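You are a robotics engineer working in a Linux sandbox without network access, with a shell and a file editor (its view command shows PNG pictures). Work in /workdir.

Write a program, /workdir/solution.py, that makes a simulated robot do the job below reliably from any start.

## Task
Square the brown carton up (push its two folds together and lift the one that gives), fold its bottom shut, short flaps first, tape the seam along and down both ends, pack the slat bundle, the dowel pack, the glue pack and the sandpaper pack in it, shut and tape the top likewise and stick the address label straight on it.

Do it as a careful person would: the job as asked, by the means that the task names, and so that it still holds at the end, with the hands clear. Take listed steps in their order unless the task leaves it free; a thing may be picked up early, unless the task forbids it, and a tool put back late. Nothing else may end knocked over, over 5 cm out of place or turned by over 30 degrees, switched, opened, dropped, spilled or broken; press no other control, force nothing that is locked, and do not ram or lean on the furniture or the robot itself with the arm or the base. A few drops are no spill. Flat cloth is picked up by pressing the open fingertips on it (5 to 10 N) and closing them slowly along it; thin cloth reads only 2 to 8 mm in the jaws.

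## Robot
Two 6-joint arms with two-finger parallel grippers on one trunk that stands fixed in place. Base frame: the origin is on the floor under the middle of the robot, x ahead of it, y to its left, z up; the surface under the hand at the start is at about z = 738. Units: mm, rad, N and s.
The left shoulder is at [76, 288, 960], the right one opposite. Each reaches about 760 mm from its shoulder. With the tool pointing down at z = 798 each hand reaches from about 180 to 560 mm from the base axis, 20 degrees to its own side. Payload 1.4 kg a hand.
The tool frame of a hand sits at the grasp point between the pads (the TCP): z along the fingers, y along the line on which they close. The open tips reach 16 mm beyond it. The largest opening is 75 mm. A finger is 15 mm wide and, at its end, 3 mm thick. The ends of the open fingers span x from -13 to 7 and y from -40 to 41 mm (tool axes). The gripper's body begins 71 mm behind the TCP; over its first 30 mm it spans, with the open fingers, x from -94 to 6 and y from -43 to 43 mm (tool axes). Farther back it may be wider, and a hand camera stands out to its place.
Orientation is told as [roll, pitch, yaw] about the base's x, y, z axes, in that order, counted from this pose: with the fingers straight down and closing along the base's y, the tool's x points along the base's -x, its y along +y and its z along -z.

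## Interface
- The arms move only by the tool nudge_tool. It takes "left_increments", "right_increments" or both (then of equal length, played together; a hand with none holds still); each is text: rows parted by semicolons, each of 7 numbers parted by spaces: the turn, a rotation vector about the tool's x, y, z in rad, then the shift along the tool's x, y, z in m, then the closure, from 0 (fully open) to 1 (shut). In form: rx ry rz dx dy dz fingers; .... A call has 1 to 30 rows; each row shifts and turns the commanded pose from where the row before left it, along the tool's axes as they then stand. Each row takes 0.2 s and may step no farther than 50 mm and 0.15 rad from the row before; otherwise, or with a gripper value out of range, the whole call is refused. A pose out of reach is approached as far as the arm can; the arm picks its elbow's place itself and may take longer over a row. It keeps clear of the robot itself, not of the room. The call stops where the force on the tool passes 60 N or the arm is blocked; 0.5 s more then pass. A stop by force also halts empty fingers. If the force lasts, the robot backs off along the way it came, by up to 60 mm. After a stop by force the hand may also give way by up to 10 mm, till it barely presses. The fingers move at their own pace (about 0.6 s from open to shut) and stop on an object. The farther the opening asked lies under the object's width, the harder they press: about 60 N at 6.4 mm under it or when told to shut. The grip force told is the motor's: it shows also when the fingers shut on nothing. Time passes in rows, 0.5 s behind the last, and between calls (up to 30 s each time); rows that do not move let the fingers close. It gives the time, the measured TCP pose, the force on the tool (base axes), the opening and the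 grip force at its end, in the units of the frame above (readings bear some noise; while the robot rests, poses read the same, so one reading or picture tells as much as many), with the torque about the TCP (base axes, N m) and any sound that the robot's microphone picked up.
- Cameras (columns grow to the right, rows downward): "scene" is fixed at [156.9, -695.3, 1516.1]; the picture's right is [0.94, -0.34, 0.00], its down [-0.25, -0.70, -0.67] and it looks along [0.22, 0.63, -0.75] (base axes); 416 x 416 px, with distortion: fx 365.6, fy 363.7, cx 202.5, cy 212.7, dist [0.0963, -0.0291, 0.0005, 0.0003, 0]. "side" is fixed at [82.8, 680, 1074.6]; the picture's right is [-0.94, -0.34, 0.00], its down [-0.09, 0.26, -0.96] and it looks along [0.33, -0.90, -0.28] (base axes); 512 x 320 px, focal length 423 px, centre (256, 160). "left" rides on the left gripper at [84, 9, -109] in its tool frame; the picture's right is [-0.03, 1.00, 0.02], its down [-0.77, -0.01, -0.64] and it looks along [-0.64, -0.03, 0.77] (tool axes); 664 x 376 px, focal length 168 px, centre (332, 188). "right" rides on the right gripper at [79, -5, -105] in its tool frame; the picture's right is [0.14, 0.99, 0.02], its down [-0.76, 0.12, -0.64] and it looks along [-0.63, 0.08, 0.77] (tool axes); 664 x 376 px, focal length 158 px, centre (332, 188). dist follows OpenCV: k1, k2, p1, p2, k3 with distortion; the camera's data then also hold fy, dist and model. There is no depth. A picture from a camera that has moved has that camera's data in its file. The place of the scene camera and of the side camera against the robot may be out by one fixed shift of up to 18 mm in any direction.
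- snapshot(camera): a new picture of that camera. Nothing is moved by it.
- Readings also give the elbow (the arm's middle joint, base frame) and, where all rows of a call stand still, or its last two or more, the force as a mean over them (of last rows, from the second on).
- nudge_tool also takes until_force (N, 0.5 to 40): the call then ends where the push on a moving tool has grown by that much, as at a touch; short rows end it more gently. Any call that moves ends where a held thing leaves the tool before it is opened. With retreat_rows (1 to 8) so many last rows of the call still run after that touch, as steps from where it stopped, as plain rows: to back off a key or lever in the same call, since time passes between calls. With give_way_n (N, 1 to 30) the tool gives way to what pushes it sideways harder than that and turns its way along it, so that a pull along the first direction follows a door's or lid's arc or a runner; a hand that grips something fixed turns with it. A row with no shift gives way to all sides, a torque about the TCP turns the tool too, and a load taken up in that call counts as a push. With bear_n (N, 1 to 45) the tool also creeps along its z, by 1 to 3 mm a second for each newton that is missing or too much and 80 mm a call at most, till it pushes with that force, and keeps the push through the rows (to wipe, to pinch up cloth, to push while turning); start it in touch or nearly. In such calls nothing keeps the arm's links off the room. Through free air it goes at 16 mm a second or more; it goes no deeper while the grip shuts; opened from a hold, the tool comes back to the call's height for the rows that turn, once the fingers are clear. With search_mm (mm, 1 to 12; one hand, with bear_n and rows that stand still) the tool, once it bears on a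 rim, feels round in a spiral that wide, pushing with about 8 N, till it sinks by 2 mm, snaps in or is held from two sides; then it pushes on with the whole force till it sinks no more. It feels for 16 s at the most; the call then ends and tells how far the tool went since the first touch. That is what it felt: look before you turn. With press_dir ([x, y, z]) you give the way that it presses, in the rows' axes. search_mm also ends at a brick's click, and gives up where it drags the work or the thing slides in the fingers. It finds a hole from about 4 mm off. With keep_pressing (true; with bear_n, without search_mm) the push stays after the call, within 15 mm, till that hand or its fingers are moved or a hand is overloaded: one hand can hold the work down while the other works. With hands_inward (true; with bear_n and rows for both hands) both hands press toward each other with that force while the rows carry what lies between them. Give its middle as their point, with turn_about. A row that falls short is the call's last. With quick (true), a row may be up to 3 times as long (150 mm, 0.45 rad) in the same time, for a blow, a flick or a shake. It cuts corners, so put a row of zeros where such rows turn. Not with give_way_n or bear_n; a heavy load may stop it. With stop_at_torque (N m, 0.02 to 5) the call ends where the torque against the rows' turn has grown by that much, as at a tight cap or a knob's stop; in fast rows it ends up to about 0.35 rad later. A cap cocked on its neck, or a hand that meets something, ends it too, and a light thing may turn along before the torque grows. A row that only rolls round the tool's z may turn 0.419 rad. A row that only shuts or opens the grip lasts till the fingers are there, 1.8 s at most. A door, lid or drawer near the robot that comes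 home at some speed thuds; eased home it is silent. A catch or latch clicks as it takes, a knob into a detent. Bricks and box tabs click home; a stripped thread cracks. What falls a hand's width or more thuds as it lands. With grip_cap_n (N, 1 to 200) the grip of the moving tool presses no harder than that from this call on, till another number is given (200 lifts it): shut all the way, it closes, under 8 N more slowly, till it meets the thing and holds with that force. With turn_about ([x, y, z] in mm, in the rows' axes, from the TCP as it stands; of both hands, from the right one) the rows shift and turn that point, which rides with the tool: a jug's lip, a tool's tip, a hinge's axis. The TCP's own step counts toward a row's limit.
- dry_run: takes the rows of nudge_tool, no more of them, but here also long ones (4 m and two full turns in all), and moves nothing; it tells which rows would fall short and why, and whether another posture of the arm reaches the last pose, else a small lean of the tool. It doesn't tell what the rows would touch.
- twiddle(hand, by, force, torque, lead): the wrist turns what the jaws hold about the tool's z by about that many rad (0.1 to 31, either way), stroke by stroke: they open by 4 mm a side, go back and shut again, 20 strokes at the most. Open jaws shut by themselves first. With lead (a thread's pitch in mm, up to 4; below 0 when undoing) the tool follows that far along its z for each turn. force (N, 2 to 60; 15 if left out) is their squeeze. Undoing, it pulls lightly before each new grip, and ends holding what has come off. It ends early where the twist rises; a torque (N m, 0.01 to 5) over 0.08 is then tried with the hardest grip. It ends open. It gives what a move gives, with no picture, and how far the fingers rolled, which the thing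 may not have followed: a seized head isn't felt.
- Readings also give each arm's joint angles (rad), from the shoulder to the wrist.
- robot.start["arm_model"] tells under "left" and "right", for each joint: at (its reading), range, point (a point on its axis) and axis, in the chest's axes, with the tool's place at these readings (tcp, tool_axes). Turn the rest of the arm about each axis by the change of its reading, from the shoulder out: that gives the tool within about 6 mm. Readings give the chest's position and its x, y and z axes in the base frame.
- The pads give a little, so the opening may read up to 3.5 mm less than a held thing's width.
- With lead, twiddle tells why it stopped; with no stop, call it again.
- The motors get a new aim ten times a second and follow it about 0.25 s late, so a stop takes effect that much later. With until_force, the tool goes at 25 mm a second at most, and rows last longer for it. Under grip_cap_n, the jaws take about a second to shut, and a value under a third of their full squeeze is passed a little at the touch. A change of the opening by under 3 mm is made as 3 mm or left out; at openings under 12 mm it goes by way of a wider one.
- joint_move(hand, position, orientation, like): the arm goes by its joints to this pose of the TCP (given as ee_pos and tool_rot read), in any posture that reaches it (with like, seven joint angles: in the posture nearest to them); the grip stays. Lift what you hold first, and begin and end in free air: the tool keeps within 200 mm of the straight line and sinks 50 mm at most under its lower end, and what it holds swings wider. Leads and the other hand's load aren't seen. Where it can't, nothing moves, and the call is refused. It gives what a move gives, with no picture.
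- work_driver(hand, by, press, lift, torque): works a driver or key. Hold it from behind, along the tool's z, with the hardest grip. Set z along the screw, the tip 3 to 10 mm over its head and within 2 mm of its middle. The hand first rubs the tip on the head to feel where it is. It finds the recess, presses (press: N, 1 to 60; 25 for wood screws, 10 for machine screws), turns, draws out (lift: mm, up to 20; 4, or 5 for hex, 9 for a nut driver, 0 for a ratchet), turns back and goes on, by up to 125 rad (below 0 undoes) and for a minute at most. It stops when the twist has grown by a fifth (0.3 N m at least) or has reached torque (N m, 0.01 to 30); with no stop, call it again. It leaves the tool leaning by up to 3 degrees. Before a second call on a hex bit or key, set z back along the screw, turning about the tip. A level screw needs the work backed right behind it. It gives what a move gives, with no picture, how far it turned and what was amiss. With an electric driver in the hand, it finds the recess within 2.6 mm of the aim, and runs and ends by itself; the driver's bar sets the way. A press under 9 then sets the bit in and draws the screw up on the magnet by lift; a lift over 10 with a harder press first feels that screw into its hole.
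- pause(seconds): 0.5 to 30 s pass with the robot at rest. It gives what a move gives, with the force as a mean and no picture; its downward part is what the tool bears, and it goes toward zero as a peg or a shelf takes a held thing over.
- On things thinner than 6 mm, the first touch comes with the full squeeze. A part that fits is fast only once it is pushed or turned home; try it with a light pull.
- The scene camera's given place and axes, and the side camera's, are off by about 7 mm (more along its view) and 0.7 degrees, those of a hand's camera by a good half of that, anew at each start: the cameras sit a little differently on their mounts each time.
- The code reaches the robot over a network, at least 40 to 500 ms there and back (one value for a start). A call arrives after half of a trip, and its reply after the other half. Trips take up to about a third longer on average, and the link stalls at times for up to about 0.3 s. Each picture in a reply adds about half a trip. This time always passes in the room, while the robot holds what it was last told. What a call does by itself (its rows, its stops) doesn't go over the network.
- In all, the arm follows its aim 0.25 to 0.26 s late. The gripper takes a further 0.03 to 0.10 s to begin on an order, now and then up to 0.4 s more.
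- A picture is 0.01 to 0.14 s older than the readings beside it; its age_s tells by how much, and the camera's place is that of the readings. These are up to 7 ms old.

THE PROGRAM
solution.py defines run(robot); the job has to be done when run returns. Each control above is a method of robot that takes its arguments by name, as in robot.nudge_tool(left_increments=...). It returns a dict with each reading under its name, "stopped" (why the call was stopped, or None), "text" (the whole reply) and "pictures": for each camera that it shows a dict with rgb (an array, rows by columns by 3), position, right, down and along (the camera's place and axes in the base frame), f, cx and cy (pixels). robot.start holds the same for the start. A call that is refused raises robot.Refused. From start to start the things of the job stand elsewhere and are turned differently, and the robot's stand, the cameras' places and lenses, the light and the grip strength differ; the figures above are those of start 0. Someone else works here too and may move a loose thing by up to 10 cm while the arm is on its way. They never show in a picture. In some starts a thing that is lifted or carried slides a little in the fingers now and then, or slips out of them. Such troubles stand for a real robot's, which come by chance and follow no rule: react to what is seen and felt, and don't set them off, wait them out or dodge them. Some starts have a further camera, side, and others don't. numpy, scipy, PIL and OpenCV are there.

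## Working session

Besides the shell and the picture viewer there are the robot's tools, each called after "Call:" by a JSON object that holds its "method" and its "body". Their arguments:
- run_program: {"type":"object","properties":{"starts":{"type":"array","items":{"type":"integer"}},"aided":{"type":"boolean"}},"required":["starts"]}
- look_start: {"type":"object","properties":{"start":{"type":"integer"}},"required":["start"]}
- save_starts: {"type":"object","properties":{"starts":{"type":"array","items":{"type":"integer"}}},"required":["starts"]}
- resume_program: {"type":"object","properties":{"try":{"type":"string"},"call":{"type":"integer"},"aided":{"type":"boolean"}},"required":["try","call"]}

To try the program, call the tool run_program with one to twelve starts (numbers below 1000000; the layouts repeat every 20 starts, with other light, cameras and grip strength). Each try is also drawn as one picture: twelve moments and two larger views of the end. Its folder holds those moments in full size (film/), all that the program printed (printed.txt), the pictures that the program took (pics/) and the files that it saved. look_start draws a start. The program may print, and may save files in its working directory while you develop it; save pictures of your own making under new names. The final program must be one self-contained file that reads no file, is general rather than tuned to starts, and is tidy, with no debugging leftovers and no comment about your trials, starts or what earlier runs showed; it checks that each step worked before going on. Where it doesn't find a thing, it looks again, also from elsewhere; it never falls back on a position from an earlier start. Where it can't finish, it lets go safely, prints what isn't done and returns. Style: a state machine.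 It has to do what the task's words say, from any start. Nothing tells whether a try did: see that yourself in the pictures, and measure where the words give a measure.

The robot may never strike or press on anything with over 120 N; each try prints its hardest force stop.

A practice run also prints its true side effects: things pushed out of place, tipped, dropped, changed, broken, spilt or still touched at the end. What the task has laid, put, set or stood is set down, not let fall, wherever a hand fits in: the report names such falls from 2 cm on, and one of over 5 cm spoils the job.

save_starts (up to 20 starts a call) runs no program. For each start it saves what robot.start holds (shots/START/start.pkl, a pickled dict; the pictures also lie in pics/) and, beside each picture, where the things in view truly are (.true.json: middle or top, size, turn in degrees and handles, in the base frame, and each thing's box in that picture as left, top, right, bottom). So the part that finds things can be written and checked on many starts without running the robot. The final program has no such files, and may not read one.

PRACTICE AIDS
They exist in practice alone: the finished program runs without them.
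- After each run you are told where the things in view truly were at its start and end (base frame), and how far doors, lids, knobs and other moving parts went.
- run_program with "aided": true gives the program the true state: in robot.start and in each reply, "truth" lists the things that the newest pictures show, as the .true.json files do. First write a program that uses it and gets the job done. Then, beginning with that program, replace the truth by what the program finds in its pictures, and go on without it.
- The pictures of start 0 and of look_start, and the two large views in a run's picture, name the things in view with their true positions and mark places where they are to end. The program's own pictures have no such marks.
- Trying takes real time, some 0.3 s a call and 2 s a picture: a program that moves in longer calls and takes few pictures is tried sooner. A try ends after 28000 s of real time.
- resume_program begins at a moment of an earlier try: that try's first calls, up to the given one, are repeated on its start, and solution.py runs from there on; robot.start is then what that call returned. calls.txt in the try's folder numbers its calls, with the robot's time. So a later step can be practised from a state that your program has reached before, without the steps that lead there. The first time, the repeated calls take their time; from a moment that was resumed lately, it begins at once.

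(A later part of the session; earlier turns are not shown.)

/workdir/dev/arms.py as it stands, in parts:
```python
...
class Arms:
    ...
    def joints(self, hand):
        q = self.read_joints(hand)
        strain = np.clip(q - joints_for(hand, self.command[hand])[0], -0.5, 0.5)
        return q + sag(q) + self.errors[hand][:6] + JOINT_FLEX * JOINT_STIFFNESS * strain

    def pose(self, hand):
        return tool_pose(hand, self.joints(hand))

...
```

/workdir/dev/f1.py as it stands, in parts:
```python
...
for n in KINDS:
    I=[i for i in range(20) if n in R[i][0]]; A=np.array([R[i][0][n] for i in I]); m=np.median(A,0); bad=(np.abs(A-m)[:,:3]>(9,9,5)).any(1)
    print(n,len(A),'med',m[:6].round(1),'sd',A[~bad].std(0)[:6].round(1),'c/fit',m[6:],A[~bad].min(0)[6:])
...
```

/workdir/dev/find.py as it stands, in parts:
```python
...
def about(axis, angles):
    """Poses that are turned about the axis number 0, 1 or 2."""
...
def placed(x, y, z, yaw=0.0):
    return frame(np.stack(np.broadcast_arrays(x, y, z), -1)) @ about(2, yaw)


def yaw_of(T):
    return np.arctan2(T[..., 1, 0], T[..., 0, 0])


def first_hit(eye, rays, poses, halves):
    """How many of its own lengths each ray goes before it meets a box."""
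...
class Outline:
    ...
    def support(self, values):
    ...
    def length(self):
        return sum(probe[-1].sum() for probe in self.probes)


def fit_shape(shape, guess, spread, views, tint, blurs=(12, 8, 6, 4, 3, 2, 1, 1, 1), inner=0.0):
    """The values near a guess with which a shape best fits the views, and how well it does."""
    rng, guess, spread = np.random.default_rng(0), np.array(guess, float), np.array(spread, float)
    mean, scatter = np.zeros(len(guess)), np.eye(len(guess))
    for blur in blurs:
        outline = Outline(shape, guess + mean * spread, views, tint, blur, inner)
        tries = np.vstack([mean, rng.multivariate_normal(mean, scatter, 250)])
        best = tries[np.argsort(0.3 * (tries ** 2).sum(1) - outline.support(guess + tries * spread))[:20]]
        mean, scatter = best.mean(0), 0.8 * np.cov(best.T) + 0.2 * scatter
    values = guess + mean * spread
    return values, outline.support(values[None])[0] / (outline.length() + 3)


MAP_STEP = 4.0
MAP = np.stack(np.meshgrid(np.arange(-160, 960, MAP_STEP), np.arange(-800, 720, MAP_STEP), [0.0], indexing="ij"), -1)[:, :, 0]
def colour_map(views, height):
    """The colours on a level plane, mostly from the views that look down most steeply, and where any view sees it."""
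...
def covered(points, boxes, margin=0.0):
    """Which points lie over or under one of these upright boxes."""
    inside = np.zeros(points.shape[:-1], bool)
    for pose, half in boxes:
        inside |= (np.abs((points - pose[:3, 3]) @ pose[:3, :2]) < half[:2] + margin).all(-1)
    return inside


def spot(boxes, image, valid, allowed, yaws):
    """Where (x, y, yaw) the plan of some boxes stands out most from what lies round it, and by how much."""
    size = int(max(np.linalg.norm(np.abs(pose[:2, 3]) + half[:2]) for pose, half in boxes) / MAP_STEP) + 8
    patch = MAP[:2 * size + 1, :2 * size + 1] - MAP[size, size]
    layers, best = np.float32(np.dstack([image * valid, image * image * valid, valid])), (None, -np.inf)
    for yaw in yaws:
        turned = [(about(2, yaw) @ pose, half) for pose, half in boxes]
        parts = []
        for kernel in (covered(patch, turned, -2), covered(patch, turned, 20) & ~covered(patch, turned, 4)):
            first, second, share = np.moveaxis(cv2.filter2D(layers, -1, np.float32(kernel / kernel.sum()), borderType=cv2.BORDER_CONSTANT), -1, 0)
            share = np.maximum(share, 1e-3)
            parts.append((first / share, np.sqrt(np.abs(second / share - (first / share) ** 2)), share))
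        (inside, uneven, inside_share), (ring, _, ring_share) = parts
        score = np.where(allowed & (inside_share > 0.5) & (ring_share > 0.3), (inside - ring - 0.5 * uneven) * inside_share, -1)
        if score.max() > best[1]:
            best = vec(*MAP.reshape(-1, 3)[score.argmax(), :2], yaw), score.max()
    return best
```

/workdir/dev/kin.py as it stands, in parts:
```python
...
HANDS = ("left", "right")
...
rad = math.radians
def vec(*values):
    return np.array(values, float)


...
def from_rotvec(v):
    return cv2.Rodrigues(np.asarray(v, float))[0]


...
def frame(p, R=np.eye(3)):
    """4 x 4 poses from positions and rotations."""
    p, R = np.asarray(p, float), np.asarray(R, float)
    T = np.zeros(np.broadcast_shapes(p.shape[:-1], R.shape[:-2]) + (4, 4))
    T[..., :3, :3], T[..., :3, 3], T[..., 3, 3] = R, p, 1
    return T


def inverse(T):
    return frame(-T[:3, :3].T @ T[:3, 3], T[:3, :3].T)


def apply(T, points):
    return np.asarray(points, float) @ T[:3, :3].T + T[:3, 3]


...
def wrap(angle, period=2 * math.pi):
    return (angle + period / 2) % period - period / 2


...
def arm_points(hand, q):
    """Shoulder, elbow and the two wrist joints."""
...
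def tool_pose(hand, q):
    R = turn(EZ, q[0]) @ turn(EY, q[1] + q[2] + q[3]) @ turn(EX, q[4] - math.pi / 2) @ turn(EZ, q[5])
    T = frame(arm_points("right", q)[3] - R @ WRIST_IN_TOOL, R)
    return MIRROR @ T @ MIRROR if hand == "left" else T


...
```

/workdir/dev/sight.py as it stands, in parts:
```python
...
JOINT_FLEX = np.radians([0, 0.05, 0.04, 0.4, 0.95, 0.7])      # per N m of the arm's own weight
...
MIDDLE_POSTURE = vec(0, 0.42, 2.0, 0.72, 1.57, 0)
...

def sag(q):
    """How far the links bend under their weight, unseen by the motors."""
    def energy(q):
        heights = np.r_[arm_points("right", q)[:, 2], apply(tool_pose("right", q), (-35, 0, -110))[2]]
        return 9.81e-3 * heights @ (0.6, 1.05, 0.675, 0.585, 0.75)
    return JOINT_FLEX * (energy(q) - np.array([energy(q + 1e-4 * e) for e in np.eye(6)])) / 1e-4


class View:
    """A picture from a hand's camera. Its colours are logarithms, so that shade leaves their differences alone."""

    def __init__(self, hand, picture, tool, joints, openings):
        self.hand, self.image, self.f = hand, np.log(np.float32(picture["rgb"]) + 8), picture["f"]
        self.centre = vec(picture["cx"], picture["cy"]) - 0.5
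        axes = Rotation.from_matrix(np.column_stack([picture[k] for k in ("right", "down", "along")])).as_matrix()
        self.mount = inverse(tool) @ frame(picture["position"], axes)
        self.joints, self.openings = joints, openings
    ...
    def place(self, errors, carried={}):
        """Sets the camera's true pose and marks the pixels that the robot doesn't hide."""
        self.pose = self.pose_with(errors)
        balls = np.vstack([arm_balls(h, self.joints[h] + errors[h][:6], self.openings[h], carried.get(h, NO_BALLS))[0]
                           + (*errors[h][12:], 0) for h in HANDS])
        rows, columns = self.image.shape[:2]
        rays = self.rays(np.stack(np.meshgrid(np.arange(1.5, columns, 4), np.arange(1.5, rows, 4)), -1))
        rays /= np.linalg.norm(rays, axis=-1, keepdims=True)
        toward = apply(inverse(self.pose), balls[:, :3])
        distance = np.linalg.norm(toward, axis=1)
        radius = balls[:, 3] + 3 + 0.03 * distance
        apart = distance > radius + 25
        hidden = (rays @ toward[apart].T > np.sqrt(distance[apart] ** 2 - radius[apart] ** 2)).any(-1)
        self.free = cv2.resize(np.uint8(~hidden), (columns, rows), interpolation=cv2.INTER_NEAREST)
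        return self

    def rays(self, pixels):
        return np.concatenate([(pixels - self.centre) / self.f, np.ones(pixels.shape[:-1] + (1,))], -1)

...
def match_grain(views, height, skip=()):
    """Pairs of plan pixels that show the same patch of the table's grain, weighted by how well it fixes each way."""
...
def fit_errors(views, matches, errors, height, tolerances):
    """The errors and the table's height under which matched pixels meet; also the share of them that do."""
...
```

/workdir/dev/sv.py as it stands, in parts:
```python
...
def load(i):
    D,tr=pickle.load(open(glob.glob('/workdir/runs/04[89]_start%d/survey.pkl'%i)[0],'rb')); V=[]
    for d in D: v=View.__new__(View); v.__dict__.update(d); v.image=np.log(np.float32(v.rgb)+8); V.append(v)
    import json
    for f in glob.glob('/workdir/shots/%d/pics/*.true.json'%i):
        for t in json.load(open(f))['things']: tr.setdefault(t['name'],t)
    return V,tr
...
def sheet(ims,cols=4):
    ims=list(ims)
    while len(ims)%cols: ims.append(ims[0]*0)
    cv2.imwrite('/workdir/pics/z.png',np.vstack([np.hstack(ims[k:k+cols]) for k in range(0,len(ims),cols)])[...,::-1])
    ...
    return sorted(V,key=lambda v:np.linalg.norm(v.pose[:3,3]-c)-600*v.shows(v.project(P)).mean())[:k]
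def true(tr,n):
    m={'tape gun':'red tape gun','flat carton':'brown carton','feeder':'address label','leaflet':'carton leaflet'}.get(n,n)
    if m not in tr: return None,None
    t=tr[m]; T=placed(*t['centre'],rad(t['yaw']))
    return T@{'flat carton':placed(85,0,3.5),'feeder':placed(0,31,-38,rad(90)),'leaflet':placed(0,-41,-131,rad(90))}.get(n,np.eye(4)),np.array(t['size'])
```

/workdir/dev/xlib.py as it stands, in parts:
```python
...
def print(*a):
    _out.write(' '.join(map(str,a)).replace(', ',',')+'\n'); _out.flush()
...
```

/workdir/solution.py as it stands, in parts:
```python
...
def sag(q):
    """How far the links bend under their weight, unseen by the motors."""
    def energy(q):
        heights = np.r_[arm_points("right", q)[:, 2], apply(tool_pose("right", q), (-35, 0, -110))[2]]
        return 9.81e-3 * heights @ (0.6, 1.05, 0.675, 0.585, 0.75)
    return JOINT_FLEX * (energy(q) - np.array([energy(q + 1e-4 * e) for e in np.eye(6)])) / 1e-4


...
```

```bash
cd /workdir/dev; cat > c3.py <<'E'
import sv
from sv import *
from multiprocessing import Pool
cv2.setNumThreads(1); C=pickle.load(open('cal.pkl','rb'))
def f(i):
    V,tr=load(i); e,z=C[i]; V=[v.place(e) for v in V]; M=[m for m in match_grain(V,z,[(true(tr,'flat carton')[0],vec(205,135,5))]) if len(m[2])]
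    s0=fit_errors(V,M,e,z,(.5,.5))[2]
    for v in V: v.sag=sag(v.joints[v.hand])
    pw,es=View.pose_with,sv.ERROR_SPREAD; em=sv.error_modes
    def pose_with(self,errors):
        e=errors[self.hand]; return frame(e[12:15])@tool_pose(self.hand,self.joints[self.hand]+e[:6]+e[15:21]*self.sag)@self.mount@frame(e[6:9],from_rotvec(e[9:12]))
    from scipy.linalg import block_diag
    View.pose_with=pose_with; sv.error_modes=lambda h:block_diag(em(h),np.eye(6)*1.0)
    e2,z2,s1=fit_errors(V,M,{h:np.r_[e[h],np.zeros(6)] for h in HANDS},z,(2,1,.5,.5,.5)); View.pose_with=pw; sv.error_modes=em
    print(i,sum(len(m[2]) for m in M),'%.2f %.2f z %.1f'%(s0,s1,z2-tr['brown carton']['foot_top_z'][0]),*[1+e2[h][16:20] for h in HANDS],flush=True); return [e2[h] for h in HANDS]
R=np.vstack(Pool(2).map(f,range(20),1)); np.set_printoptions(precision=2); print(1+R[:,15:].mean(0),R[:,15:].std(0),np.degrees(R[:,:6].mean(0)))
E
OMP_NUM_THREADS=1 python3 c3.py
```

```text
1 769 0.75 0.76 z -9.1 [0.9 1.1 1.2 1.1] [0.7 1.1 1.7 1.4]
0 1234 0.88 0.91 z -6.4 [0.7 0.9 1.7 2. ] [0.9 1.2 1.3 0.9]
2 536 0.90 0.91 z -7.1 [0.8 0.9 1.  0.9] [1.1 1.1 1.7 1.3]
3 588 0.80 0.83 z -2.2 [0.6 1.  0.7 1.1] [0.7 0.9 0.7 0.8]
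4 683 0.83 0.84 z -3.7 [1.  1.3 1.1 1.2] [0.6 0.8 1.3 1. ]
5 1094 0.86 0.87 z -4.8 [0.6 1.1 1.1 0.9] [0.9 0.9 1.6 1.3]
6 1197 0.85 0.88 z -0.0 [0.3 1.  0.7 0.2] [0.3 1.  1.  1. ]
7 529 0.88 0.90 z -4.4 [0.6 1.3 1.  1. ] [1.  1.  1.3 1.1]
8 489 0.87 0.89 z -5.3 [0.7 1.1 1.4 1.1] [1.1 0.9 0.9 0.8]
9 1096 0.88 0.91 z -3.6 [0.6 1.1 1.  1. ] [0.7 1.2 1.4 0.3]
10 1514 0.90 0.92 z -6.3 [0.7 1.1 1.1 0.7] [0.3 0.8 1.3 2.1]
11 1516 0.93 0.93 z -6.4 [0.7 1.1 1.7 1.3] [1.1 1.3 1.1 0.9]
12 521 0.82 0.83 z -4.4 [0.8 1.  0.8 0.9] [1.  1.  1.1 1.4]
13 1031 0.93 0.94 z -3.4 [0.9 1.1 0.8 0.9] [0.4 1.  0.9 0.9]
14 1097 0.91 0.91 z -5.0 [0.4 1.  0.8 0.7] [0.6 1.1 1.3 1.4]
15 794 0.89 0.89 z -3.7 [0.6 1.2 0.9 0.7] [0.7 0.9 1.2 0.6]
16 968 0.89 0.89 z -9.2 [0.7 1.1 0.9 1.1] [1.  0.7 1.3 0.8]
17 849 0.86 0.87 z -4.9 [0.7 0.9 1.2 0.9] [1.  1.2 0.8 1.4]
18 1204 0.95 0.95 z -4.4 [0.7 0.9 0.7 0.9] [0.7 1.  1.3 1. ]
19 1240 0.90 0.94 z -6.9 [1.4 1.  2.  1.2] [1.  1.2 1.  0.9]
[1.   0.75 1.04 1.14 1.02 0.99] [0.   0.24 0.14 0.32 0.35 0.08] [-0.05 -0.25  0.03  0.57 -0.28  0.4 ]
```

```bash
cd /workdir/dev; python3 - <<'E'
s=open('sight.py').read()
old=s[s.index('def sag(q):'):s.index('class View')]
new='''def weight_torques(q):
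    def energy(q):
        heights = np.r_[arm_points("right", q)[:, 2], apply(tool_pose("right", q), (-35, 0, -110))[2]]
        return 9.81e-3 * heights @ (0.6, 1.05, 0.675, 0.585, 0.75)
    return (energy(q) - np.array([energy(q + 1e-4 * e) for e in np.eye(6)])) / 1e-4


def sag(q, allowed_for=weight_torques(MIDDLE_POSTURE)):
    """How far the links bend under their weight, unseen by the motors."""
    return JOINT_FLEX * (weight_torques(q) - allowed_for)


'''
s=s.replace(old,new); open('sight.py','w').write(s)
s=open('sv.py').read().replace("V.append(v)","v.joints={h:q-JOINT_FLEX*weight_torques(MIDDLE_POSTURE) for h,q in v.joints.items()}; V.append(v)"); open('sv.py','w').write(s)
s=open('f1.py').read(); s=s[:s.index('def true')]+s[s.index('def f(i)'):]; s=s.replace("bad=(np.abs(A-m)[:,:3]>(9,9,5)).any(1)","bad=(np.abs(A)[:,:3]>(12,12,6)).any(1); bad[np.abs(A[:,:2]).sum(1).argmin()]=False"); open('f1.py','w').write(s)
E
OMP_NUM_THREADS=1 python3 c1.py | head -20 | cut -c1-50 | paste - -;  OMP_NUM_THREADS=1 python3 f1.py
```

```text
1 z -7.0 sh 0.78 rot -0.6 sc 0.992 -0j res [2. 1. 	0 z -3.5 sh 0.88 rot -0.1 sc 0.994 (1+2j) res [0. 
2 z -3.6 sh 0.91 rot -0.4 sc 0.994 (1-2j) res [4. 	3 z -2.0 sh 0.85 rot -0.5 sc 0.998 (2-0j) res [1. 
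4 z -2.0 sh 0.83 rot -0.0 sc 1.004 (2-1j) res [1. 	5 z -1.8 sh 0.88 rot -0.2 sc 1.002 (2-1j) res [0. 
6 z 1.5 sh 0.87 rot -0.2 sc 1.000 0j res [1. 2. 2.	7 z -3.7 sh 0.86 rot 0.1 sc 0.999 (4+1j) res [1. 3
8 z -3.0 sh 0.88 rot -0.1 sc 0.998 (2+3j) res [2. 	9 z -2.4 sh 0.89 rot 0.1 sc 1.004 (1-0j) res [1. 2
10 z -4.4 sh 0.90 rot -0.0 sc 1.000 (1+0j) res [4.	11 z -3.6 sh 0.93 rot -0.2 sc 1.000 (1+1j) res [2.
12 z -2.5 sh 0.82 rot -0.1 sc 0.998 (-1-0j) res [2	13 z -1.8 sh 0.94 rot -0.2 sc 1.001 -1j res [1. 1.
14 z -2.9 sh 0.91 rot -0.3 sc 0.993 (2+3j) res [4.	15 z -2.6 sh 0.88 rot -0.1 sc 1.003 (3+1j) res [0.
16 z -6.4 sh 0.90 rot -0.2 sc 0.989 (-2+1j) res [1	17 z -2.4 sh 0.87 rot -0.1 sc 0.992 (2+2j) res [2.
18 z -2.8 sh 0.96 rot -0.1 sc 0.998 (-0-0j) res [1	19 z -4.4 sh 0.91 rot -0.2 sc 0.995 (-1-3j) res [1
time 5.764936447143555
tape gun 20 med [3.4 0.2 0.1 0.  0.  0. ] sd [2.4 2.1 0.6 0.  0.  0. ] c/fit [0.33 0.33] [0.21 0.15]
flat carton 20 med [ 1.6 -2.1  0.6  0.   0.   0. ] sd [1.8 1.5 0.4 0.  0.  0. ] c/fit [0.32 0.26] [0.26 0.18]
    bad 8 [  3. -47.   1.   0.   0.   0.] [0.26 0.13]
    bad 14 [-124.    8.   34.    0.    0.    0.] [0.2  0.05]
    bad 15 [  5. -62.   2.   0.   0.   0.] [0.24 0.13]
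feeder 20 med [111.7  27.   -0.6   0.    0.    0. ] sd [0. 0. 0. 0. 0. 0.] c/fit [0.12 0.06] [0.15 0.11]
    bad 0 [184.  28.  -4.   0.   0.   0.] [0.12 0.09]
    bad 1 [-71.   3.  -4.   0.   0.   0.] [0.29 0.11]
    bad 2 [291.  49.   2.   0.   0.   0.] [0.12 0.06]
    bad 3 [-70. -43.  47.   0.   0.   0.] [0.12 0.07]
    bad 4 [79. 37. -1.  0.  0.  0.] [0.08 0.06]
    bad 5 [-18. -96.  -0.   0.   0.   0.] [0.18 0.11]
    bad 6 [-103.  -24.  -13.    0.    0.    0.] [0.07 0.07]
    bad 7 [270. -26.  -5.   0.   0.   0.] [0.13 0.07]
    bad 8 [-47. 226.  -0.   0.   0.   0.] [0.14 0.07]
    bad 9 [159. 129.  27.   0.   0.   0.] [0.12 0.05]
    bad 10 [ 209. -120.   -0.    0.    0.    0.] [0.14 0.06]
    bad 11 [221.  72.  32.   0.   0.   0.] [0.11 0.02]
    bad 12 [-467.   56.   -5.    0.    0.    0.] [0.14 0.16]
    bad 13 [295. -76.   0.   0.   0.   0.] [0.12 0.04]
    bad 14 [513.  26.  -1.   0.   0.   0.] [0.13 0.08]
    bad 15 [-161.  282.    9.    0.    0.    0.] [0.11 0.03]
    bad 16 [144. 111.  26.   0.   0.   0.] [0.09 0.03]
    bad 17 [ 54. 318. -37.   0.   0.   0.] [0.11 0.05]
    bad 18 [253.  16.  -9.   0.   0.   0.] [0.08 0.04]
leaflet 12 med [-389.8 -158.2    0.6    0.     0.     0. ] sd [0. 0. 0. 0. 0. 0.] c/fit [0.24 0.1 ] [0.23 0.1 ]
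    bad 0 [ 221. -496.    1.   -0.    0.   -0.] [0.2  0.17]
    bad 2 [94. -1. -4. -0.  0. -0.] [0.17 0.09]
    bad 6 [-544. -199.   13.   -0.    0.   -0.] [0.41 0.07]
    bad 7 [122. -80.  60.  -0.   0.  -0.] [0.16 0.05]
    bad 9 [-508. -146.    3.   -0.    0.   -0.] [0.35 0.11]
    bad 11 [-451. -380.   -2.   -0.    0.   -0.] [0.35 0.2 ]
    bad 13 [-510. -264.    0.   -0.    0.   -0.] [0.24 0.11]
    bad 14 [-329. -170.   11.   -0.    0.   -0.] [0.16 0.06]
    bad 15 [-480.  190.   -8.   -0.    0.   -0.] [0.26 0.12]
    bad 17 [-122.  827.   -0.   -0.    0.   -0.] [0.17 0.18]
    bad 18 [-533. -248.   11.   -0.    0.   -0.] [0.26 0.06]
dowel pack 20 med [ 0.8  0.4 -0.2 -0.3 -1.   0.4] sd [2.2 1.5 0.5 1.3 1.1 1.4] c/fit [0.37 0.39] [0.28 0.29]
    bad 9 [-193.   56.    6.  -10.   -7.    0.] [0.17 0.22]
    bad 15 [ 79. 617. -28. -10.  -1.  -2.] [0.16 0.1 ]
    bad 19 [281. 169.  67.   2.  -3.   0.] [0.22 0.19]
sandpaper pack 20 med [-0.6 -0.9 -0.2 -1.1 -0.8 -0.2] sd [1.8 2.5 0.4 1.2 1.2 1.1] c/fit [0.44 0.45] [0.24 0.35]
    bad 6 [ -50. -154.   19.  -10.   -1.   -1.] [0.16 0.14]
    bad 14 [-152.  264.   -4.   -1.   -7.   -0.] [0.17 0.09]
    bad 15 [-168.  169.  -22.   -7.   -4.   -3.] [0.17 0.13]
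    bad 17 [ -29. -241.   40.    9.   -5.    0.] [0.29 0.17]
slat bundle 20 med [-1.2 -0.6  0.1 -1.6 -1.1  0. ] sd [2.1 1.8 0.6 2.  1.7 0.7] c/fit [0.49 0.32] [0.28 0.25]
    bad 6 [ 160. -594.  -13.  -16.   -1.   -1.] [0.44 0.16]
    bad 10 [-162. -123.  -73.   -3.    2.   -0.] [0.51 0.16]
    bad 15 [-373.  489.  -11.   -9.    1.   -0.] [0.26 0.08]
glue pack 20 med [ 0.1 -0.7 -0.5 -2.4 -1.3 -0.4] sd [2.5 1.2 0.7 3.  1.6 1.8] c/fit [0.49 0.36] [0.48 0.24]
    bad 9 [ 341. -103.  -52.  -19.   -7.   -2.] [0.46 0.27]
    bad 15 [279. 661. -54.  -8.  -1.  -2.] [0.38 0.08]
    bad 18 [-118. -218.  -86.  -12.   -4.   -2.] [0.44 0.26]
    bad 19 [ 367. -114.  -37.   -6.   -0.    1.] [0.38 0.24]Exception ignored on flushing sys.stdout:
BrokenPipeError: [Errno 32] Broken pipe
```

```bash
cd /workdir/dev; python3 - <<'E'
s=open('sight.py').read()
s=s.replace('''        self.free = cv2.resize(''','''        if self.pose[2, 3] > 900 or self.pose[0, 3] > 170:
            plate = first_hit(self.pose[:3, 3], rays.reshape(-1, 3) @ self.pose[:3, :3].T, frame([(0, 0, 860)]), vec((170, 445, 30)))
            hidden |= np.isfinite(plate).reshape(hidden.shape)
        self.free = cv2.resize(''')
open('sight.py','w').write(s)
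E
cat > f2.py <<'E'
from sv import *
C=pickle.load(open('cal.pkl','rb')); ims=[]
for i in range(20):
    V,tr=load(i); e,z=C[i]; V=[v.place(e) for v in V]; colours,seen=colour_map(V,z)
    sl=np.stack(np.gradient(cv2.GaussianBlur(colours,(0,0),1.5),axis=(0,1)),-1); ok=cv2.erode(np.uint8(seen),np.ones((7,7)))>0; sl=sl[ok]; P=MAP[ok][:,:2]; best=(-1,)
    for yaw in np.radians(np.arange(-45,46,1.)):
        R=about(2,yaw)[:2,:2]; g=np.linalg.norm(sl@R,axis=1); g=(g-g[:,::-1])/(g.sum(1,keepdims=True)+.03); b=np.int32((P@R+1400)/4+.5)
        pr=[np.convolve(np.bincount(b[:,k],np.maximum(g[:,k],0),700),[.25,.5,.25],'same') for k in (0,1)]
        if pr[0].max()+pr[1].max()>best[0]: best=(pr[0].max()+pr[1].max(),yaw,pr)
    _,yaw,pr=best; pk=lambda p,a,b:(int((p[(a+1400)//4:(b+1400)//4].argmax()+(a+1400)//4)*4-1400),int(p[(a+1400)//4:(b+1400)//4].max()))
    n,f,l,r=pk(pr[0],-100,300),pk(pr[0],700,1100),pk(pr[1],380,720),pk(pr[1],-1000,-620); T=placed(n[0]*math.cos(yaw),n[0]*math.sin(yaw),0,yaw)@placed(0,l[0],0)
    print(i,round(np.degrees(yaw)),n,f,l,r,'D',f[0]-n[0],'W',l[0]-r[0],*[(k[:4],(inverse(T)@true(tr,k)[0])[:2,3].round().tolist(),round(np.degrees(yaw_of(true(tr,k)[0])-yaw))) for k in('leaflet','feeder') if true(tr,k)[0] is not None])
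    if i in (2,5,13,14): ims.append(np.uint8(np.clip(np.exp(colours),0,255)*seen[...,None])[::-1,::-1])
sheet(ims)
E
python3 f2.py | sed "s/, /,/g; s/\.0//g; s/'//g"
```

```text
0 -4 (144,171) (896,133) (480,136) (-648,37) D 752 W 1128 (leaf,[583,-623],0) (feed,[429,-931],0)
1 15 (244,212) (756,92) (512,66) (-848,67) D 512 W 1360 (feed,[460,-931],-8)
2 2 (140,185) (700,61) (600,45) (-780,30) D 560 W 1380 (leaf,[544,-739],-13) (feed,[327,-1006],-13)
3 2 (200,231) (716,82) (636,84) (-720,93) D 516 W 1356 (feed,[479,-935],-14)
4 -11 (232,189) (704,101) (620,97) (-724,29) D 472 W 1344 (feed,[448,-905],6)
5 6 (112,128) (852,154) (596,118) (-748,108) D 740 W 1344 (leaf,[555,-551],2) (feed,[406,-864],0)
6 7 (176,196) (908,76) (596,94) (-748,109) D 732 W 1344 (leaf,[572,-513],6) (feed,[478,-940],3)
7 -11 (188,181) (708,111) (540,126) (-628,11) D 520 W 1168 (leaf,[582,-604],1) (feed,[438,-869],-4)
8 -8 (208,212) (736,107) (596,93) (-744,24) D 528 W 1340 (feed,[431,-930],0)
9 -9 (180,212) (700,101) (588,98) (-740,16) D 520 W 1328 (leaf,[570,-618],0) (feed,[511,-932],-24)
10 -7 (232,259) (772,79) (652,91) (-684,120) D 540 W 1336 (feed,[435,-832],14)
11 2 (204,249) (812,53) (468,108) (-624,54) D 608 W 1092 (leaf,[491,-667],2) (feed,[444,-981],-13)
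12 8 (272,234) (784,89) (552,88) (-820,73) D 512 W 1372 (feed,[413,-827],5)
13 6 (120,195) (856,100) (600,94) (-764,95) D 736 W 1364 (leaf,[565,-658],0) (feed,[428,-870],-7)
14 -31 (96,82) (708,54) (592,104) (-732,3) D 612 W 1324 (leaf,[584,-617],0) (feed,[434,-929],0)
15 -9 (168,195) (912,62) (508,91) (-624,22) D 744 W 1132 (leaf,[556,-519],7) (feed,[450,-920],-4)
16 0 (212,230) (732,79) (660,91) (-696,117) D 520 W 1356 (feed,[449,-977],-11)
17 -12 (156,147) (700,73) (528,142) (-624,13) D 544 W 1152 (leaf,[584,-614],1) (feed,[437,-926],1)
18 -1 (160,193) (912,139) (552,118) (-776,35) D 752 W 1328 (leaf,[588,-610],0) (feed,[462,-934],-6)
19 12 (204,225) (740,78) (492,32) (-684,99) D 536 W 1176 (feed,[437,-697],-13)
```

View /workdir/pics/z.png

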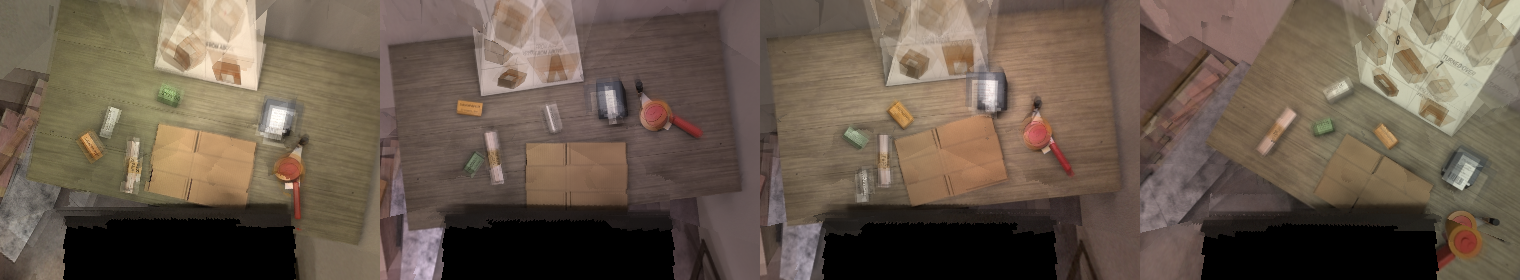

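```bash
cd /workdir/dev; python3 - <<'E'
s=open('sight.py').read()
s=s.replace("frame([(0, 0, 860)]), vec((170, 445, 30))","frame([(0, 0, 825)]), vec((170, 445, 65))")
open('sight.py','w').write(s)
E
cat > things.py <<'E'


# ---------------------------------------------------------------- the table and the things on it
TABLE_HALF = vec(372, 675, 50)
PACKS = ("slat bundle", "sandpaper pack", "glue pack", "dowel pack")
KINDS = {  # half sizes, the share by which they vary, and the colours (red, green, blue) that set it off
    "tape gun": ((153, 62, 29), 0.002, (1, -0.9, -0.1)),
    "flat carton": ((205, 135.5, 5.5), 0.002, (0.7, 0.9, -1)),
    "leaflet": ((30, 210, 1), 0.002, (0, 0.5, 0.5)),
    "label": ((57, 38, 38), 0.002, (0.3, 0.3, 0)),
    "dowel pack": ((42, 23.5, 16), 0.06, (-2, 2, 0)),
    "sandpaper pack": ((49.5, 25.5, 12), 0.06, (1, 0.2, -1)),
    "slat bundle": ((100, 22.5, 11.5), 0.04, (0, 0.5, 0.5)),
    "glue pack": ((54.5, 20, 17), 0.06, (-0.8, -0.2, 1.6)),
}
GUN_HANDLE = (placed(-91, -17.5, 0), vec(60, 11, 15))
LEAFLET = (placed(65, 0, 131) @ about(1, rad(35.5)), vec(2, 210, 163))
LABEL = (placed(0, 0, 38), vec(57, 38, 0.2))
LOOKS = {"tape gun": [GUN_HANDLE] + [(placed(35, 9, 0, rad(30 * k)), vec(52.5, 14.2, 24)) for k in range(6)],
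         "leaflet": [LEAFLET], "label": [LABEL]}
BULK = {"tape gun": [GUN_HANDLE, (placed(35, 9, 0), vec(50, 50, 29)), (placed(112, -28, 0, rad(-30)), vec(48, 22, 29))],
        "leaflet": [(placed(170, 0, 0), vec(200, 215, 3)), LEAFLET], "label": [(placed(14, 0, 0), vec(71, 60, 39))]}


def find_table(views, height):
    """The table as a box, from the two longest straight edges: its near and its left one."""
    colours, seen = colour_map(views, height)
    seen = cv2.erode(np.uint8(seen), np.ones((7, 7))) > 0
    slopes = np.stack(np.gradient(cv2.GaussianBlur(colours, (0, 0), 1.5), axis=(0, 1)), -1)[seen]

    def edges(yaw):
        axes = about(2, yaw)[:2, :2]
        steep = np.linalg.norm(slopes @ axes, axis=1)
        votes = np.maximum(steep - steep[:, ::-1], 0) / (steep.sum(1, keepdims=True) + 0.03)
        places, peaks = MAP[seen][:, :2] @ axes, []
        for k, span in enumerate(((-2, 350), (398, 750))):
            counts, bins = np.histogram(places[:, k], 88, span, weights=votes[:, k])
            counts = np.convolve(counts, (1, 2, 1), "same")
            peaks.append((counts.max(), bins[counts.argmax()] + 2))
        return peaks[0][0] + peaks[1][0], yaw, peaks[0][1], peaks[1][1]

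    _, yaw, near, left = max(edges(rad(a)) for a in range(-45, 46))
    return about(2, yaw) @ frame(vec(near, left, height) + TABLE_HALF * (1, -1, -1))


class Thing:
    """Something that stands on the table; its pose is that of its middle. The label's is half way up its feeder."""

    def __init__(self, name):
        self.name, self.pose, self.half, self.tint = name, None, vec(*KINDS[name][0]), vec(*KINDS[name][2])

    def boxes(self, pose=None):
        pose = self.pose if pose is None else pose
        return [(pose @ part, half) for part, half in BULK.get(self.name, [(np.eye(4), self.half)])]

    def shape(self, values):
        """Its boxes for rows of x, y, the table's height, yaw and three half sizes."""
        poses = placed(values[:, 0], values[:, 1], values[:, 2] + values[:, 6], values[:, 3])[:, None]
        if self.name not in LOOKS:
            return poses, values[:, None, 4:]
        parts, halves = map(np.array, zip(*LOOKS[self.name]))
        return poses @ parts, np.broadcast_to(halves, (len(values),) + halves.shape)

    def search(self, views, table, others, allowed, yaws):
        """Looks for it on a map of the table and fits its shape there; gives its pose, half sizes and how well it fits."""
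        height = table[2, 3] + TABLE_HALF[2]
        colours, seen = colour_map(views, height + self.half[2] * (2 if self.name == "label" else 1.3))
        valid = seen & covered(MAP, [(table, TABLE_HALF)], -4) & ~covered(MAP, others, 8)
        plan = LOOKS[self.name] if self.name == "tape gun" else [(np.eye(4), self.half)]
        (x, y, yaw), self.contrast = spot(plan, colours @ self.tint, valid, allowed, yaws)
        spread = np.r_[8, 8, 1, rad(5), KINDS[self.name][1] * self.half]
        values, fit = fit_shape(self.shape, np.r_[x, y, height, yaw, self.half], spread, views, self.tint)
        return placed(*values[:2], height + values[6], values[3]), values[4:], fit
E
sed -i "s/'feeder':placed(0,31,-38,rad(90)),'leaflet':placed(0,-41,-131,rad(90))/'label':placed(0,0,-38,rad(90)),'leaflet':placed(0,-66,-131,rad(90))/; s/'feeder':'address label'/'label':'address label'/" sv.py
cat > f1.py <<'E'
from sv import *
from multiprocessing import Pool
cv2.setNumThreads(1)
C=pickle.load(open('cal.pkl','rb'))
def f(i):
    V,tr=load(i); e,z=C[i]; V=[v.place(e) for v in V]; others=[]; o={}; t=time.time(); table=find_table(V,z); L=apply(inverse(table),MAP); th={}
    for n in KINDS:
        k=th[n]=Thing(n); yaws=yaw_of(table)+np.radians({'tape gun':range(-90,91,10),'flat carton':range(-132,-47,6),'label':range(-40,41,10),'leaflet':range(-21,22,3)}.get(n,range(0,180,12)))
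        k.pose,k.half,q=k.search(V,table,others,{'leaflet':L[...,0]>50,'label':L[...,1]<50}.get(n,True),yaws); others+=k.boxes(); T,size=true(tr,n)
        if T is not None: o[n]=np.r_[(inverse(T)@k.pose)[:2,3],np.degrees(wrap(yaw_of(k.pose)-yaw_of(T),math.pi)),(2*k.half-size)*(n in PACKS),k.contrast,q]
    return o,time.time()-t,table,{n:(k.pose,k.half) for n,k in th.items()}
R=Pool(2).map(f,range(20),1); print('time',R[0][1]); np.set_printoptions(precision=2); pickle.dump([r[2:] for r in R],open('found.pkl','wb'))
print([(round(np.degrees(yaw_of(r[2]))),round(r[2][:3,3]@r[2][:3,0]-372)) for r in R])
for n in KINDS:
    I=[i for i in range(20) if n in R[i][0]]; A=np.array([R[i][0][n] for i in I]); m=np.median(A,0); bad=(np.abs(A)[:,:3]>(12,12,6)).any(1); bad[np.abs(A[:,:2]).sum(1).argmin()]=False
    print(n,len(A),'med',m[:6].round(1),'sd',A[~bad].std(0)[:6].round(1),'c/fit',m[6:],A[~bad].min(0)[6:])
    for i,a in list(zip(np.array(I)[bad],A[bad]))[:6]: print('    bad',i,a[:6].round(),a[6:])
E
OMP_NUM_THREADS=1 python3 f1.py
```

```text
time 6.965092658996582
[(-5, 192), (15, 244), (-1, 176), (2, 200), (-11, 232), (6, 232), (7, 180), (-11, 188), (-8, 208), (-9, 180), (-7, 232), (2, 204), (8, 272), (-1, 168), (-31, 344), (-10, 172), (0, 212), (-11, 208), (-1, 168), (12, 204)]
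tape gun 20 med [0.3 0.2 0.2 0.  0.  0. ] sd [2.  2.1 0.6 0.  0.  0. ] c/fit [0.32 0.33] [0.2  0.26]
    bad 14 [ 46. -29. -89.  -0.  -0.   0.] [0.09 0.2 ]
flat carton 20 med [ 1.5 -1.9  0.5  0.   0.   0. ] sd [2.3 1.5 0.5 0.  0.  0. ] c/fit [0.25 0.25] [0.17 0.16]
    bad 14 [ -1. 187.   2.   0.   0.   0.] [0.08 0.06]
leaflet 12 med [134.   -3.2  -0.4   0.    0.    0. ] sd [3.5 0.9 0.3 0.  0.  0. ] c/fit [0.14 0.12] [0.1  0.38]
    bad 0 [224. 411.  -1.  -0.   0.  -0.] [0.19 0.22]
    bad 2 [119.   9.  -0.  -0.   0.  -0.] [0.13 0.1 ]
    bad 5 [ 217. -589.   -2.   -0.    0.   -0.] [0.21 0.19]
    bad 6 [134.   7.   0.  -0.   0.  -0.] [0.15 0.13]
    bad 9 [144.   7.   2.  -0.   0.  -0.] [0.14 0.1 ]
    bad 11 [134. -50.  -2.  -0.   0.  -0.] [0.09 0.11]
label 20 med [-1.8 -0.9  0.1  0.   0.   0. ] sd [2.1 2.2 0.6 0.  0.  0. ] c/fit [0.58 0.52] [0.47 0.38]
dowel pack 20 med [ 0.8  0.  -0.2 -0.5 -0.7  0.4] sd [2.1 1.5 0.5 1.2 1.1 1.4] c/fit [0.37 0.4 ] [0.28 0.29]
    bad 9 [  0.  -1. -19.  -5.  -9.  -2.] [0.32 0.23]
sandpaper pack 20 med [-0.3 -0.1 -0.2 -1.1 -0.3 -0. ] sd [1.7 2.7 0.5 1.5 1.2 1. ] c/fit [0.48 0.45] [0.23 0.36]
    bad 14 [ 59. 197.  17.  -1.   7.   3.] [0.22 0.21]
slat bundle 20 med [-1.1 -0.3  0.2 -2.3 -3.   0.3] sd [2.5 2.3 0.5 3.4 2.3 0.7] c/fit [0.49 0.36] [0.31 0.25]
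    bad 14 [-428.  115.   53.  -19.   -2.   -0.] [0.24 0.08]
glue pack 20 med [-0.4 -0.4 -0.1 -1.5 -1.2 -0.1] sd [2.1 1.6 0.7 3.6 1.1 1.7] c/fit [0.51 0.37] [0.43 0.24]
```

```bash
cd /workdir/dev; python3 - <<'E'
s=open('things.py').read()
old=s[s.index('    def edges(yaw):'):s.index('    _, yaw, near, left')]
new='''    def peak(places, votes, span):
        counts, bins = np.histogram(places, 88, span, weights=votes)
        counts = np.convolve(counts, (1, 2, 1), "valid")
        return counts.max(), bins[counts.argmax()] + 6

    def edges(yaw):
        axes = about(2, yaw)[:2, :2]
        steep = np.linalg.norm(slopes @ axes, axis=1)
        votes = np.maximum(steep - steep[:, ::-1], 0) / (steep.sum(1, keepdims=True) + 0.03)
        ahead, aside = (MAP[seen][:, :2] @ axes).T
        for_left, left = peak(aside, votes[:, 1], (398, 750))
        beside = (aside < left) & (aside > left - 2 * TABLE_HALF[1])
        for_near, near = peak(ahead, (votes[:, 0] - 0.35) * beside, (-2, 350))
        return 2 * for_left + for_near, yaw, near, left

'''
s=s.replace(old,new)
s=s.replace('''        plan = LOOKS[self.name] if self.name == "tape gun" else [(np.eye(4), self.half)]
''','''        plan = {"tape gun": LOOKS["tape gun"], "leaflet": BULK["leaflet"][:1]}.get(self.name, [(np.eye(4), self.half)])
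''').replace("(placed(170, 0, 0), vec(200, 215, 3))","(placed(90, 0, 0), vec(120, 225, 3))").replace("np.r_[8, 8, 1, rad(5),","np.r_[10, 10, 1, 12 / self.half.max(),")
open('things.py','w').write(s)
E
OMP_NUM_THREADS=1 python3 f1.py
```

```text
time 7.143037557601929
[(-4, 148), (15, 244), (-11, 116), (2, 200), (-11, 232), (7, 104), (7, 180), (-11, 188), (-8, 208), (-9, 180), (-7, 232), (2, 204), (8, 272), (6, 120), (-31, 96), (-10, 172), (0, 212), (-12, 160), (-1, 164), (12, 204)]
tape gun 20 med [0.3 0.1 0.1 0.  0.  0. ] sd [2.3 2.1 0.8 0.  0.  0. ] c/fit [0.33 0.33] [0.2  0.26]
flat carton 20 med [ 2.  -2.1  0.6  0.   0.   0. ] sd [2.7 1.5 0.5 0.  0.  0. ] c/fit [0.25 0.25] [0.1  0.14]
leaflet 12 med [ 1.1 -2.8 -0.2  0.   0.   0. ] sd [2.6 2.6 0.4 0.  0.  0. ] c/fit [0.23 0.37] [0.16 0.28]
    bad 11 [ 60. -13. -11.  -0.   0.  -0.] [0.19 0.08]
    bad 13 [117.  26.  -4.  -0.   0.  -0.] [0.1  0.11]
    bad 14 [  -1. -156.   -0.   -0.    0.   -0.] [0.13 0.2 ]
label 20 med [-1.8 -1.  -0.1  0.   0.   0. ] sd [2.1 2.1 0.6 0.  0.  0. ] c/fit [0.58 0.52] [0.44 0.38]
dowel pack 20 med [ 0.8 -0.2 -0.1 -0.2 -0.3  0.3] sd [2.  1.5 0.5 1.4 1.  1.4] c/fit [0.39 0.41] [0.28 0.29]
    bad 14 [ 364. -658.   29.    2.   -0.    1.] [0.42 0.18]
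sandpaper pack 20 med [-0.4 -0.4 -0.2 -1.2 -0.3 -0.1] sd [1.8 2.5 0.4 1.4 1.1 1.1] c/fit [0.48 0.45] [0.23 0.36]
slat bundle 20 med [ 0.1 -0.3  0.2 -1.4 -1.4  0.1] sd [2.8 2.2 0.4 4.  2.1 0.8] c/fit [0.53 0.34] [0.32 0.2 ]
glue pack 20 med [-0.3 -0.4 -0.2 -1.6 -1.3 -0.1] sd [2.3 1.1 0.7 4.5 1.5 1.7] c/fit [0.51 0.38] [0.45 0.24]
    bad 19 [-2. 12.  0.  4. -8. -4.] [0.55 0.42]
```

```bash
cd /workdir/dev; python3 - <<'E'
s=open('find.py').read()
s=s[:s.index('def spot(')]+'''def spots(boxes, image, valid, allowed, yaws):
    """Places (x, y, yaw) at which the plan of some boxes stands out from what lies round it, the best first."""
    size = int(max(np.linalg.norm(np.abs(pose[:2, 3]) + half[:2]) for pose, half in boxes) / MAP_STEP) + 8
    patch = MAP[:2 * size + 1, :2 * size + 1] - MAP[size, size]
    layers, scores = np.float32(np.dstack([image * valid, image * image * valid, valid])), []
    for yaw in yaws:
        turned, parts = [(about(2, yaw) @ pose, half) for pose, half in boxes], []
        for kernel in (covered(patch, turned, -2), covered(patch, turned, 20) & ~covered(patch, turned, 4)):
            first, second, share = cv2.split(cv2.filter2D(layers, -1, np.float32(kernel / kernel.sum()), borderType=cv2.BORDER_CONSTANT))
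            share = np.maximum(share, 1e-3)
            parts.append((first / share, np.sqrt(np.abs(second / share - (first / share) ** 2)), share))
        (inside, uneven, inside_share), (ring, _, ring_share) = parts
        scores.append(np.where(allowed & (inside_share > 0.5) & (ring_share > 0.3), (inside - ring - 0.5 * uneven) * inside_share, -1))
    score, best = np.max(scores, 0), np.argmax(scores, 0)
    while score.max() > 0:
        at = np.unravel_index(score.argmax(), score.shape)
        yield (*MAP[at][:2], yaws[best[at]])
        score[np.linalg.norm(MAP - MAP[at], axis=-1) < 45] = -1
'''
s=s.replace("return values, outline.support(values[None])[0] / (outline.length() + 3)","return values, outline.support(values[None])[0] / (outline.length() + 8)")
open('find.py','w').write(s)
s=open('things.py').read()
s=s[:s.index("        (x, y, yaw), self.contrast")]+'''        size, (values, fit) = self.half.max(), (np.zeros(7), 0.0)
        spread = np.r_[6 + size / 12, 6 + size / 12, 1, 0.03 + 10 / size, KINDS[self.name][1] * self.half]
        for x, y, yaw in itertools.islice(spots(plan, colours @ self.tint, valid, allowed, yaws), 8):
            found = fit_shape(self.shape, np.r_[x, y, height, yaw, self.half], spread, views, self.tint)
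            values, fit = max(found, (values, fit), key=lambda f: f[1])
            if fit > 0.27:
                break
        return placed(*values[:2], height + values[6], values[3]), values[4:], fit
'''
a=s.index('    "leaflet": ((30'); b=s.index('    "label": ((57'); c=s.index('    "dowel pack": ((42'); s=s[:a]+s[b:c]+s[a:b]+s[c:]
open('things.py','w').write(s)
E
sed -i 's/k.contrast,q/q,q/' f1.py; OMP_NUM_THREADS=1 python3 f1.py | grep -v '^\['
```

```text
time 6.924187660217285
tape gun 20 med [0.2 0.1 0.1 0.  0.  0. ] sd [1.9 2.1 0.8 0.  0.  0. ] c/fit [0.32 0.32] [0.26 0.26]
flat carton 20 med [ 1.8 -1.6  0.5  0.   0.   0. ] sd [2.6 1.6 0.5 0.  0.  0. ] c/fit [0.25 0.25] [0.19 0.19]
    bad 8 [-45. 473.   0.   0.   0.   0.] [0.18 0.18]
label 20 med [-1.8 -0.9 -0.1  0.   0.   0. ] sd [2.1 2.2 0.6 0.  0.  0. ] c/fit [0.51 0.51] [0.37 0.37]
leaflet 12 med [ 0.1 -1.9  0.   0.   0.   0. ] sd [2.8 2.8 0.4 0.  0.  0. ] c/fit [0.37 0.37] [0.29 0.29]
    bad 11 [-34.   2.  -1.  -0.   0.  -0.] [0.23 0.23]
dowel pack 20 med [ 0.8 -0.  -0.3 -0.5 -0.6  0.4] sd [1.9 1.4 0.4 1.4 1.  1.5] c/fit [0.4 0.4] [0.29 0.29]
sandpaper pack 20 med [-0.4 -0.4 -0.3 -1.2 -0.4 -0.2] sd [1.8 2.6 0.4 1.4 1.1 1. ] c/fit [0.44 0.44] [0.34 0.34]
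slat bundle 20 med [-0.9 -0.2  0.3 -2.1 -2.6  0.2] sd [2.5 2.5 0.5 3.2 1.8 0.8] c/fit [0.33 0.33] [0.24 0.24]
    bad 10 [367. -21. -73.  -3.  -5.  -1.] [0.31 0.31]
glue pack 20 med [ 0.1 -0.4 -0.1 -1.3 -1.2 -0.2] sd [2.2 1.6 0.6 4.1 1.4 1.7] c/fit [0.36 0.36] [0.22 0.22]
```

```bash
cd /workdir/dev; python3 - <<'E'
s=open('find.py').read()
s=s.replace('''    while score.max() > 0:
        at = np.unravel_index(score.argmax(), score.shape)
        yield (*MAP[at][:2], yaws[best[at]])''','''    least = max(0.5 * score.max(), 0.03)
    while score.max() > least:
        at = np.unravel_index(score.argmax(), score.shape)
        yield (*MAP[at][:2], yaws[best[at]], score[at])''').replace('"""Places (x, y, yaw) at which the plan of some boxes stands out from what lies round it, the best first."""','"""Where (x, y, yaw) the plan of some boxes stands out from what lies round it, and by how much; the best first."""')
open('find.py','w').write(s)
s=open('things.py').read()
s=s[:s.index("        size, (values, fit)")]+'''        size = self.half.max()
        spread = np.r_[6 + size / 12, 6 + size / 12, 1, 0.03 + 10 / size, KINDS[self.name][1] * self.half]
        fitted = lambda x, y, yaw: fit_shape(self.shape, np.r_[x, y, height, yaw, self.half], spread, views, self.tint)
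        found = [(*fitted(*place), contrast) for *place, contrast in
                 itertools.islice(spots(plan, colours @ self.tint, valid, allowed, yaws), 5)]
        if not found:
            return None, self.half, 0.0
        values, fit = fitted(*max(found, key=lambda f: f[1] * f[2])[0][[0, 1, 3]])
        return placed(*values[:2], height + values[6], values[3]), values[4:], fit
'''
s=s.replace("vec(120, 225, 3)","vec(120, 235, 3)")
open('things.py','w').write(s)
E
OMP_NUM_THREADS=1 python3 f1.py | grep -v '^\['
```

```text
time 12.265990972518921
tape gun 20 med [0.1 0.2 0.1 0.  0.  0. ] sd [1.9 2.1 0.7 0.  0.  0. ] c/fit [0.32 0.32] [0.26 0.26]
flat carton 20 med [ 1.6 -1.6  0.5  0.   0.   0. ] sd [3.2 1.5 0.4 0.  0.  0. ] c/fit [0.24 0.24] [0.13 0.13]
label 20 med [-1.8 -0.9 -0.1  0.   0.   0. ] sd [2.1 2.1 0.7 0.  0.  0. ] c/fit [0.51 0.51] [0.37 0.37]
leaflet 12 med [ 1.  -2.4  0.   0.   0.   0. ] sd [2.9 3.1 0.3 0.  0.  0. ] c/fit [0.37 0.37] [0.29 0.29]
dowel pack 20 med [ 0.8 -0.  -0.1 -0.5 -0.5  0.5] sd [2.  1.6 0.5 1.2 1.  1.3] c/fit [0.4 0.4] [0.29 0.29]
sandpaper pack 20 med [-0.3 -0.2 -0.2 -1.2 -0.5 -0.1] sd [1.8 2.6 0.4 1.4 1.2 0.9] c/fit [0.44 0.44] [0.34 0.34]
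slat bundle 20 med [-1.3  0.2  0.2 -1.8 -1.6  0. ] sd [2.5 2.5 0.4 4.1 1.9 0.7] c/fit [0.33 0.33] [0.2 0.2]
glue pack 20 med [-0.3 -0.4 -0.3 -1.6 -1.3 -0.1] sd [2.4 1.6 0.6 3.6 1.3 1.7] c/fit [0.36 0.36] [0.23 0.23]
```

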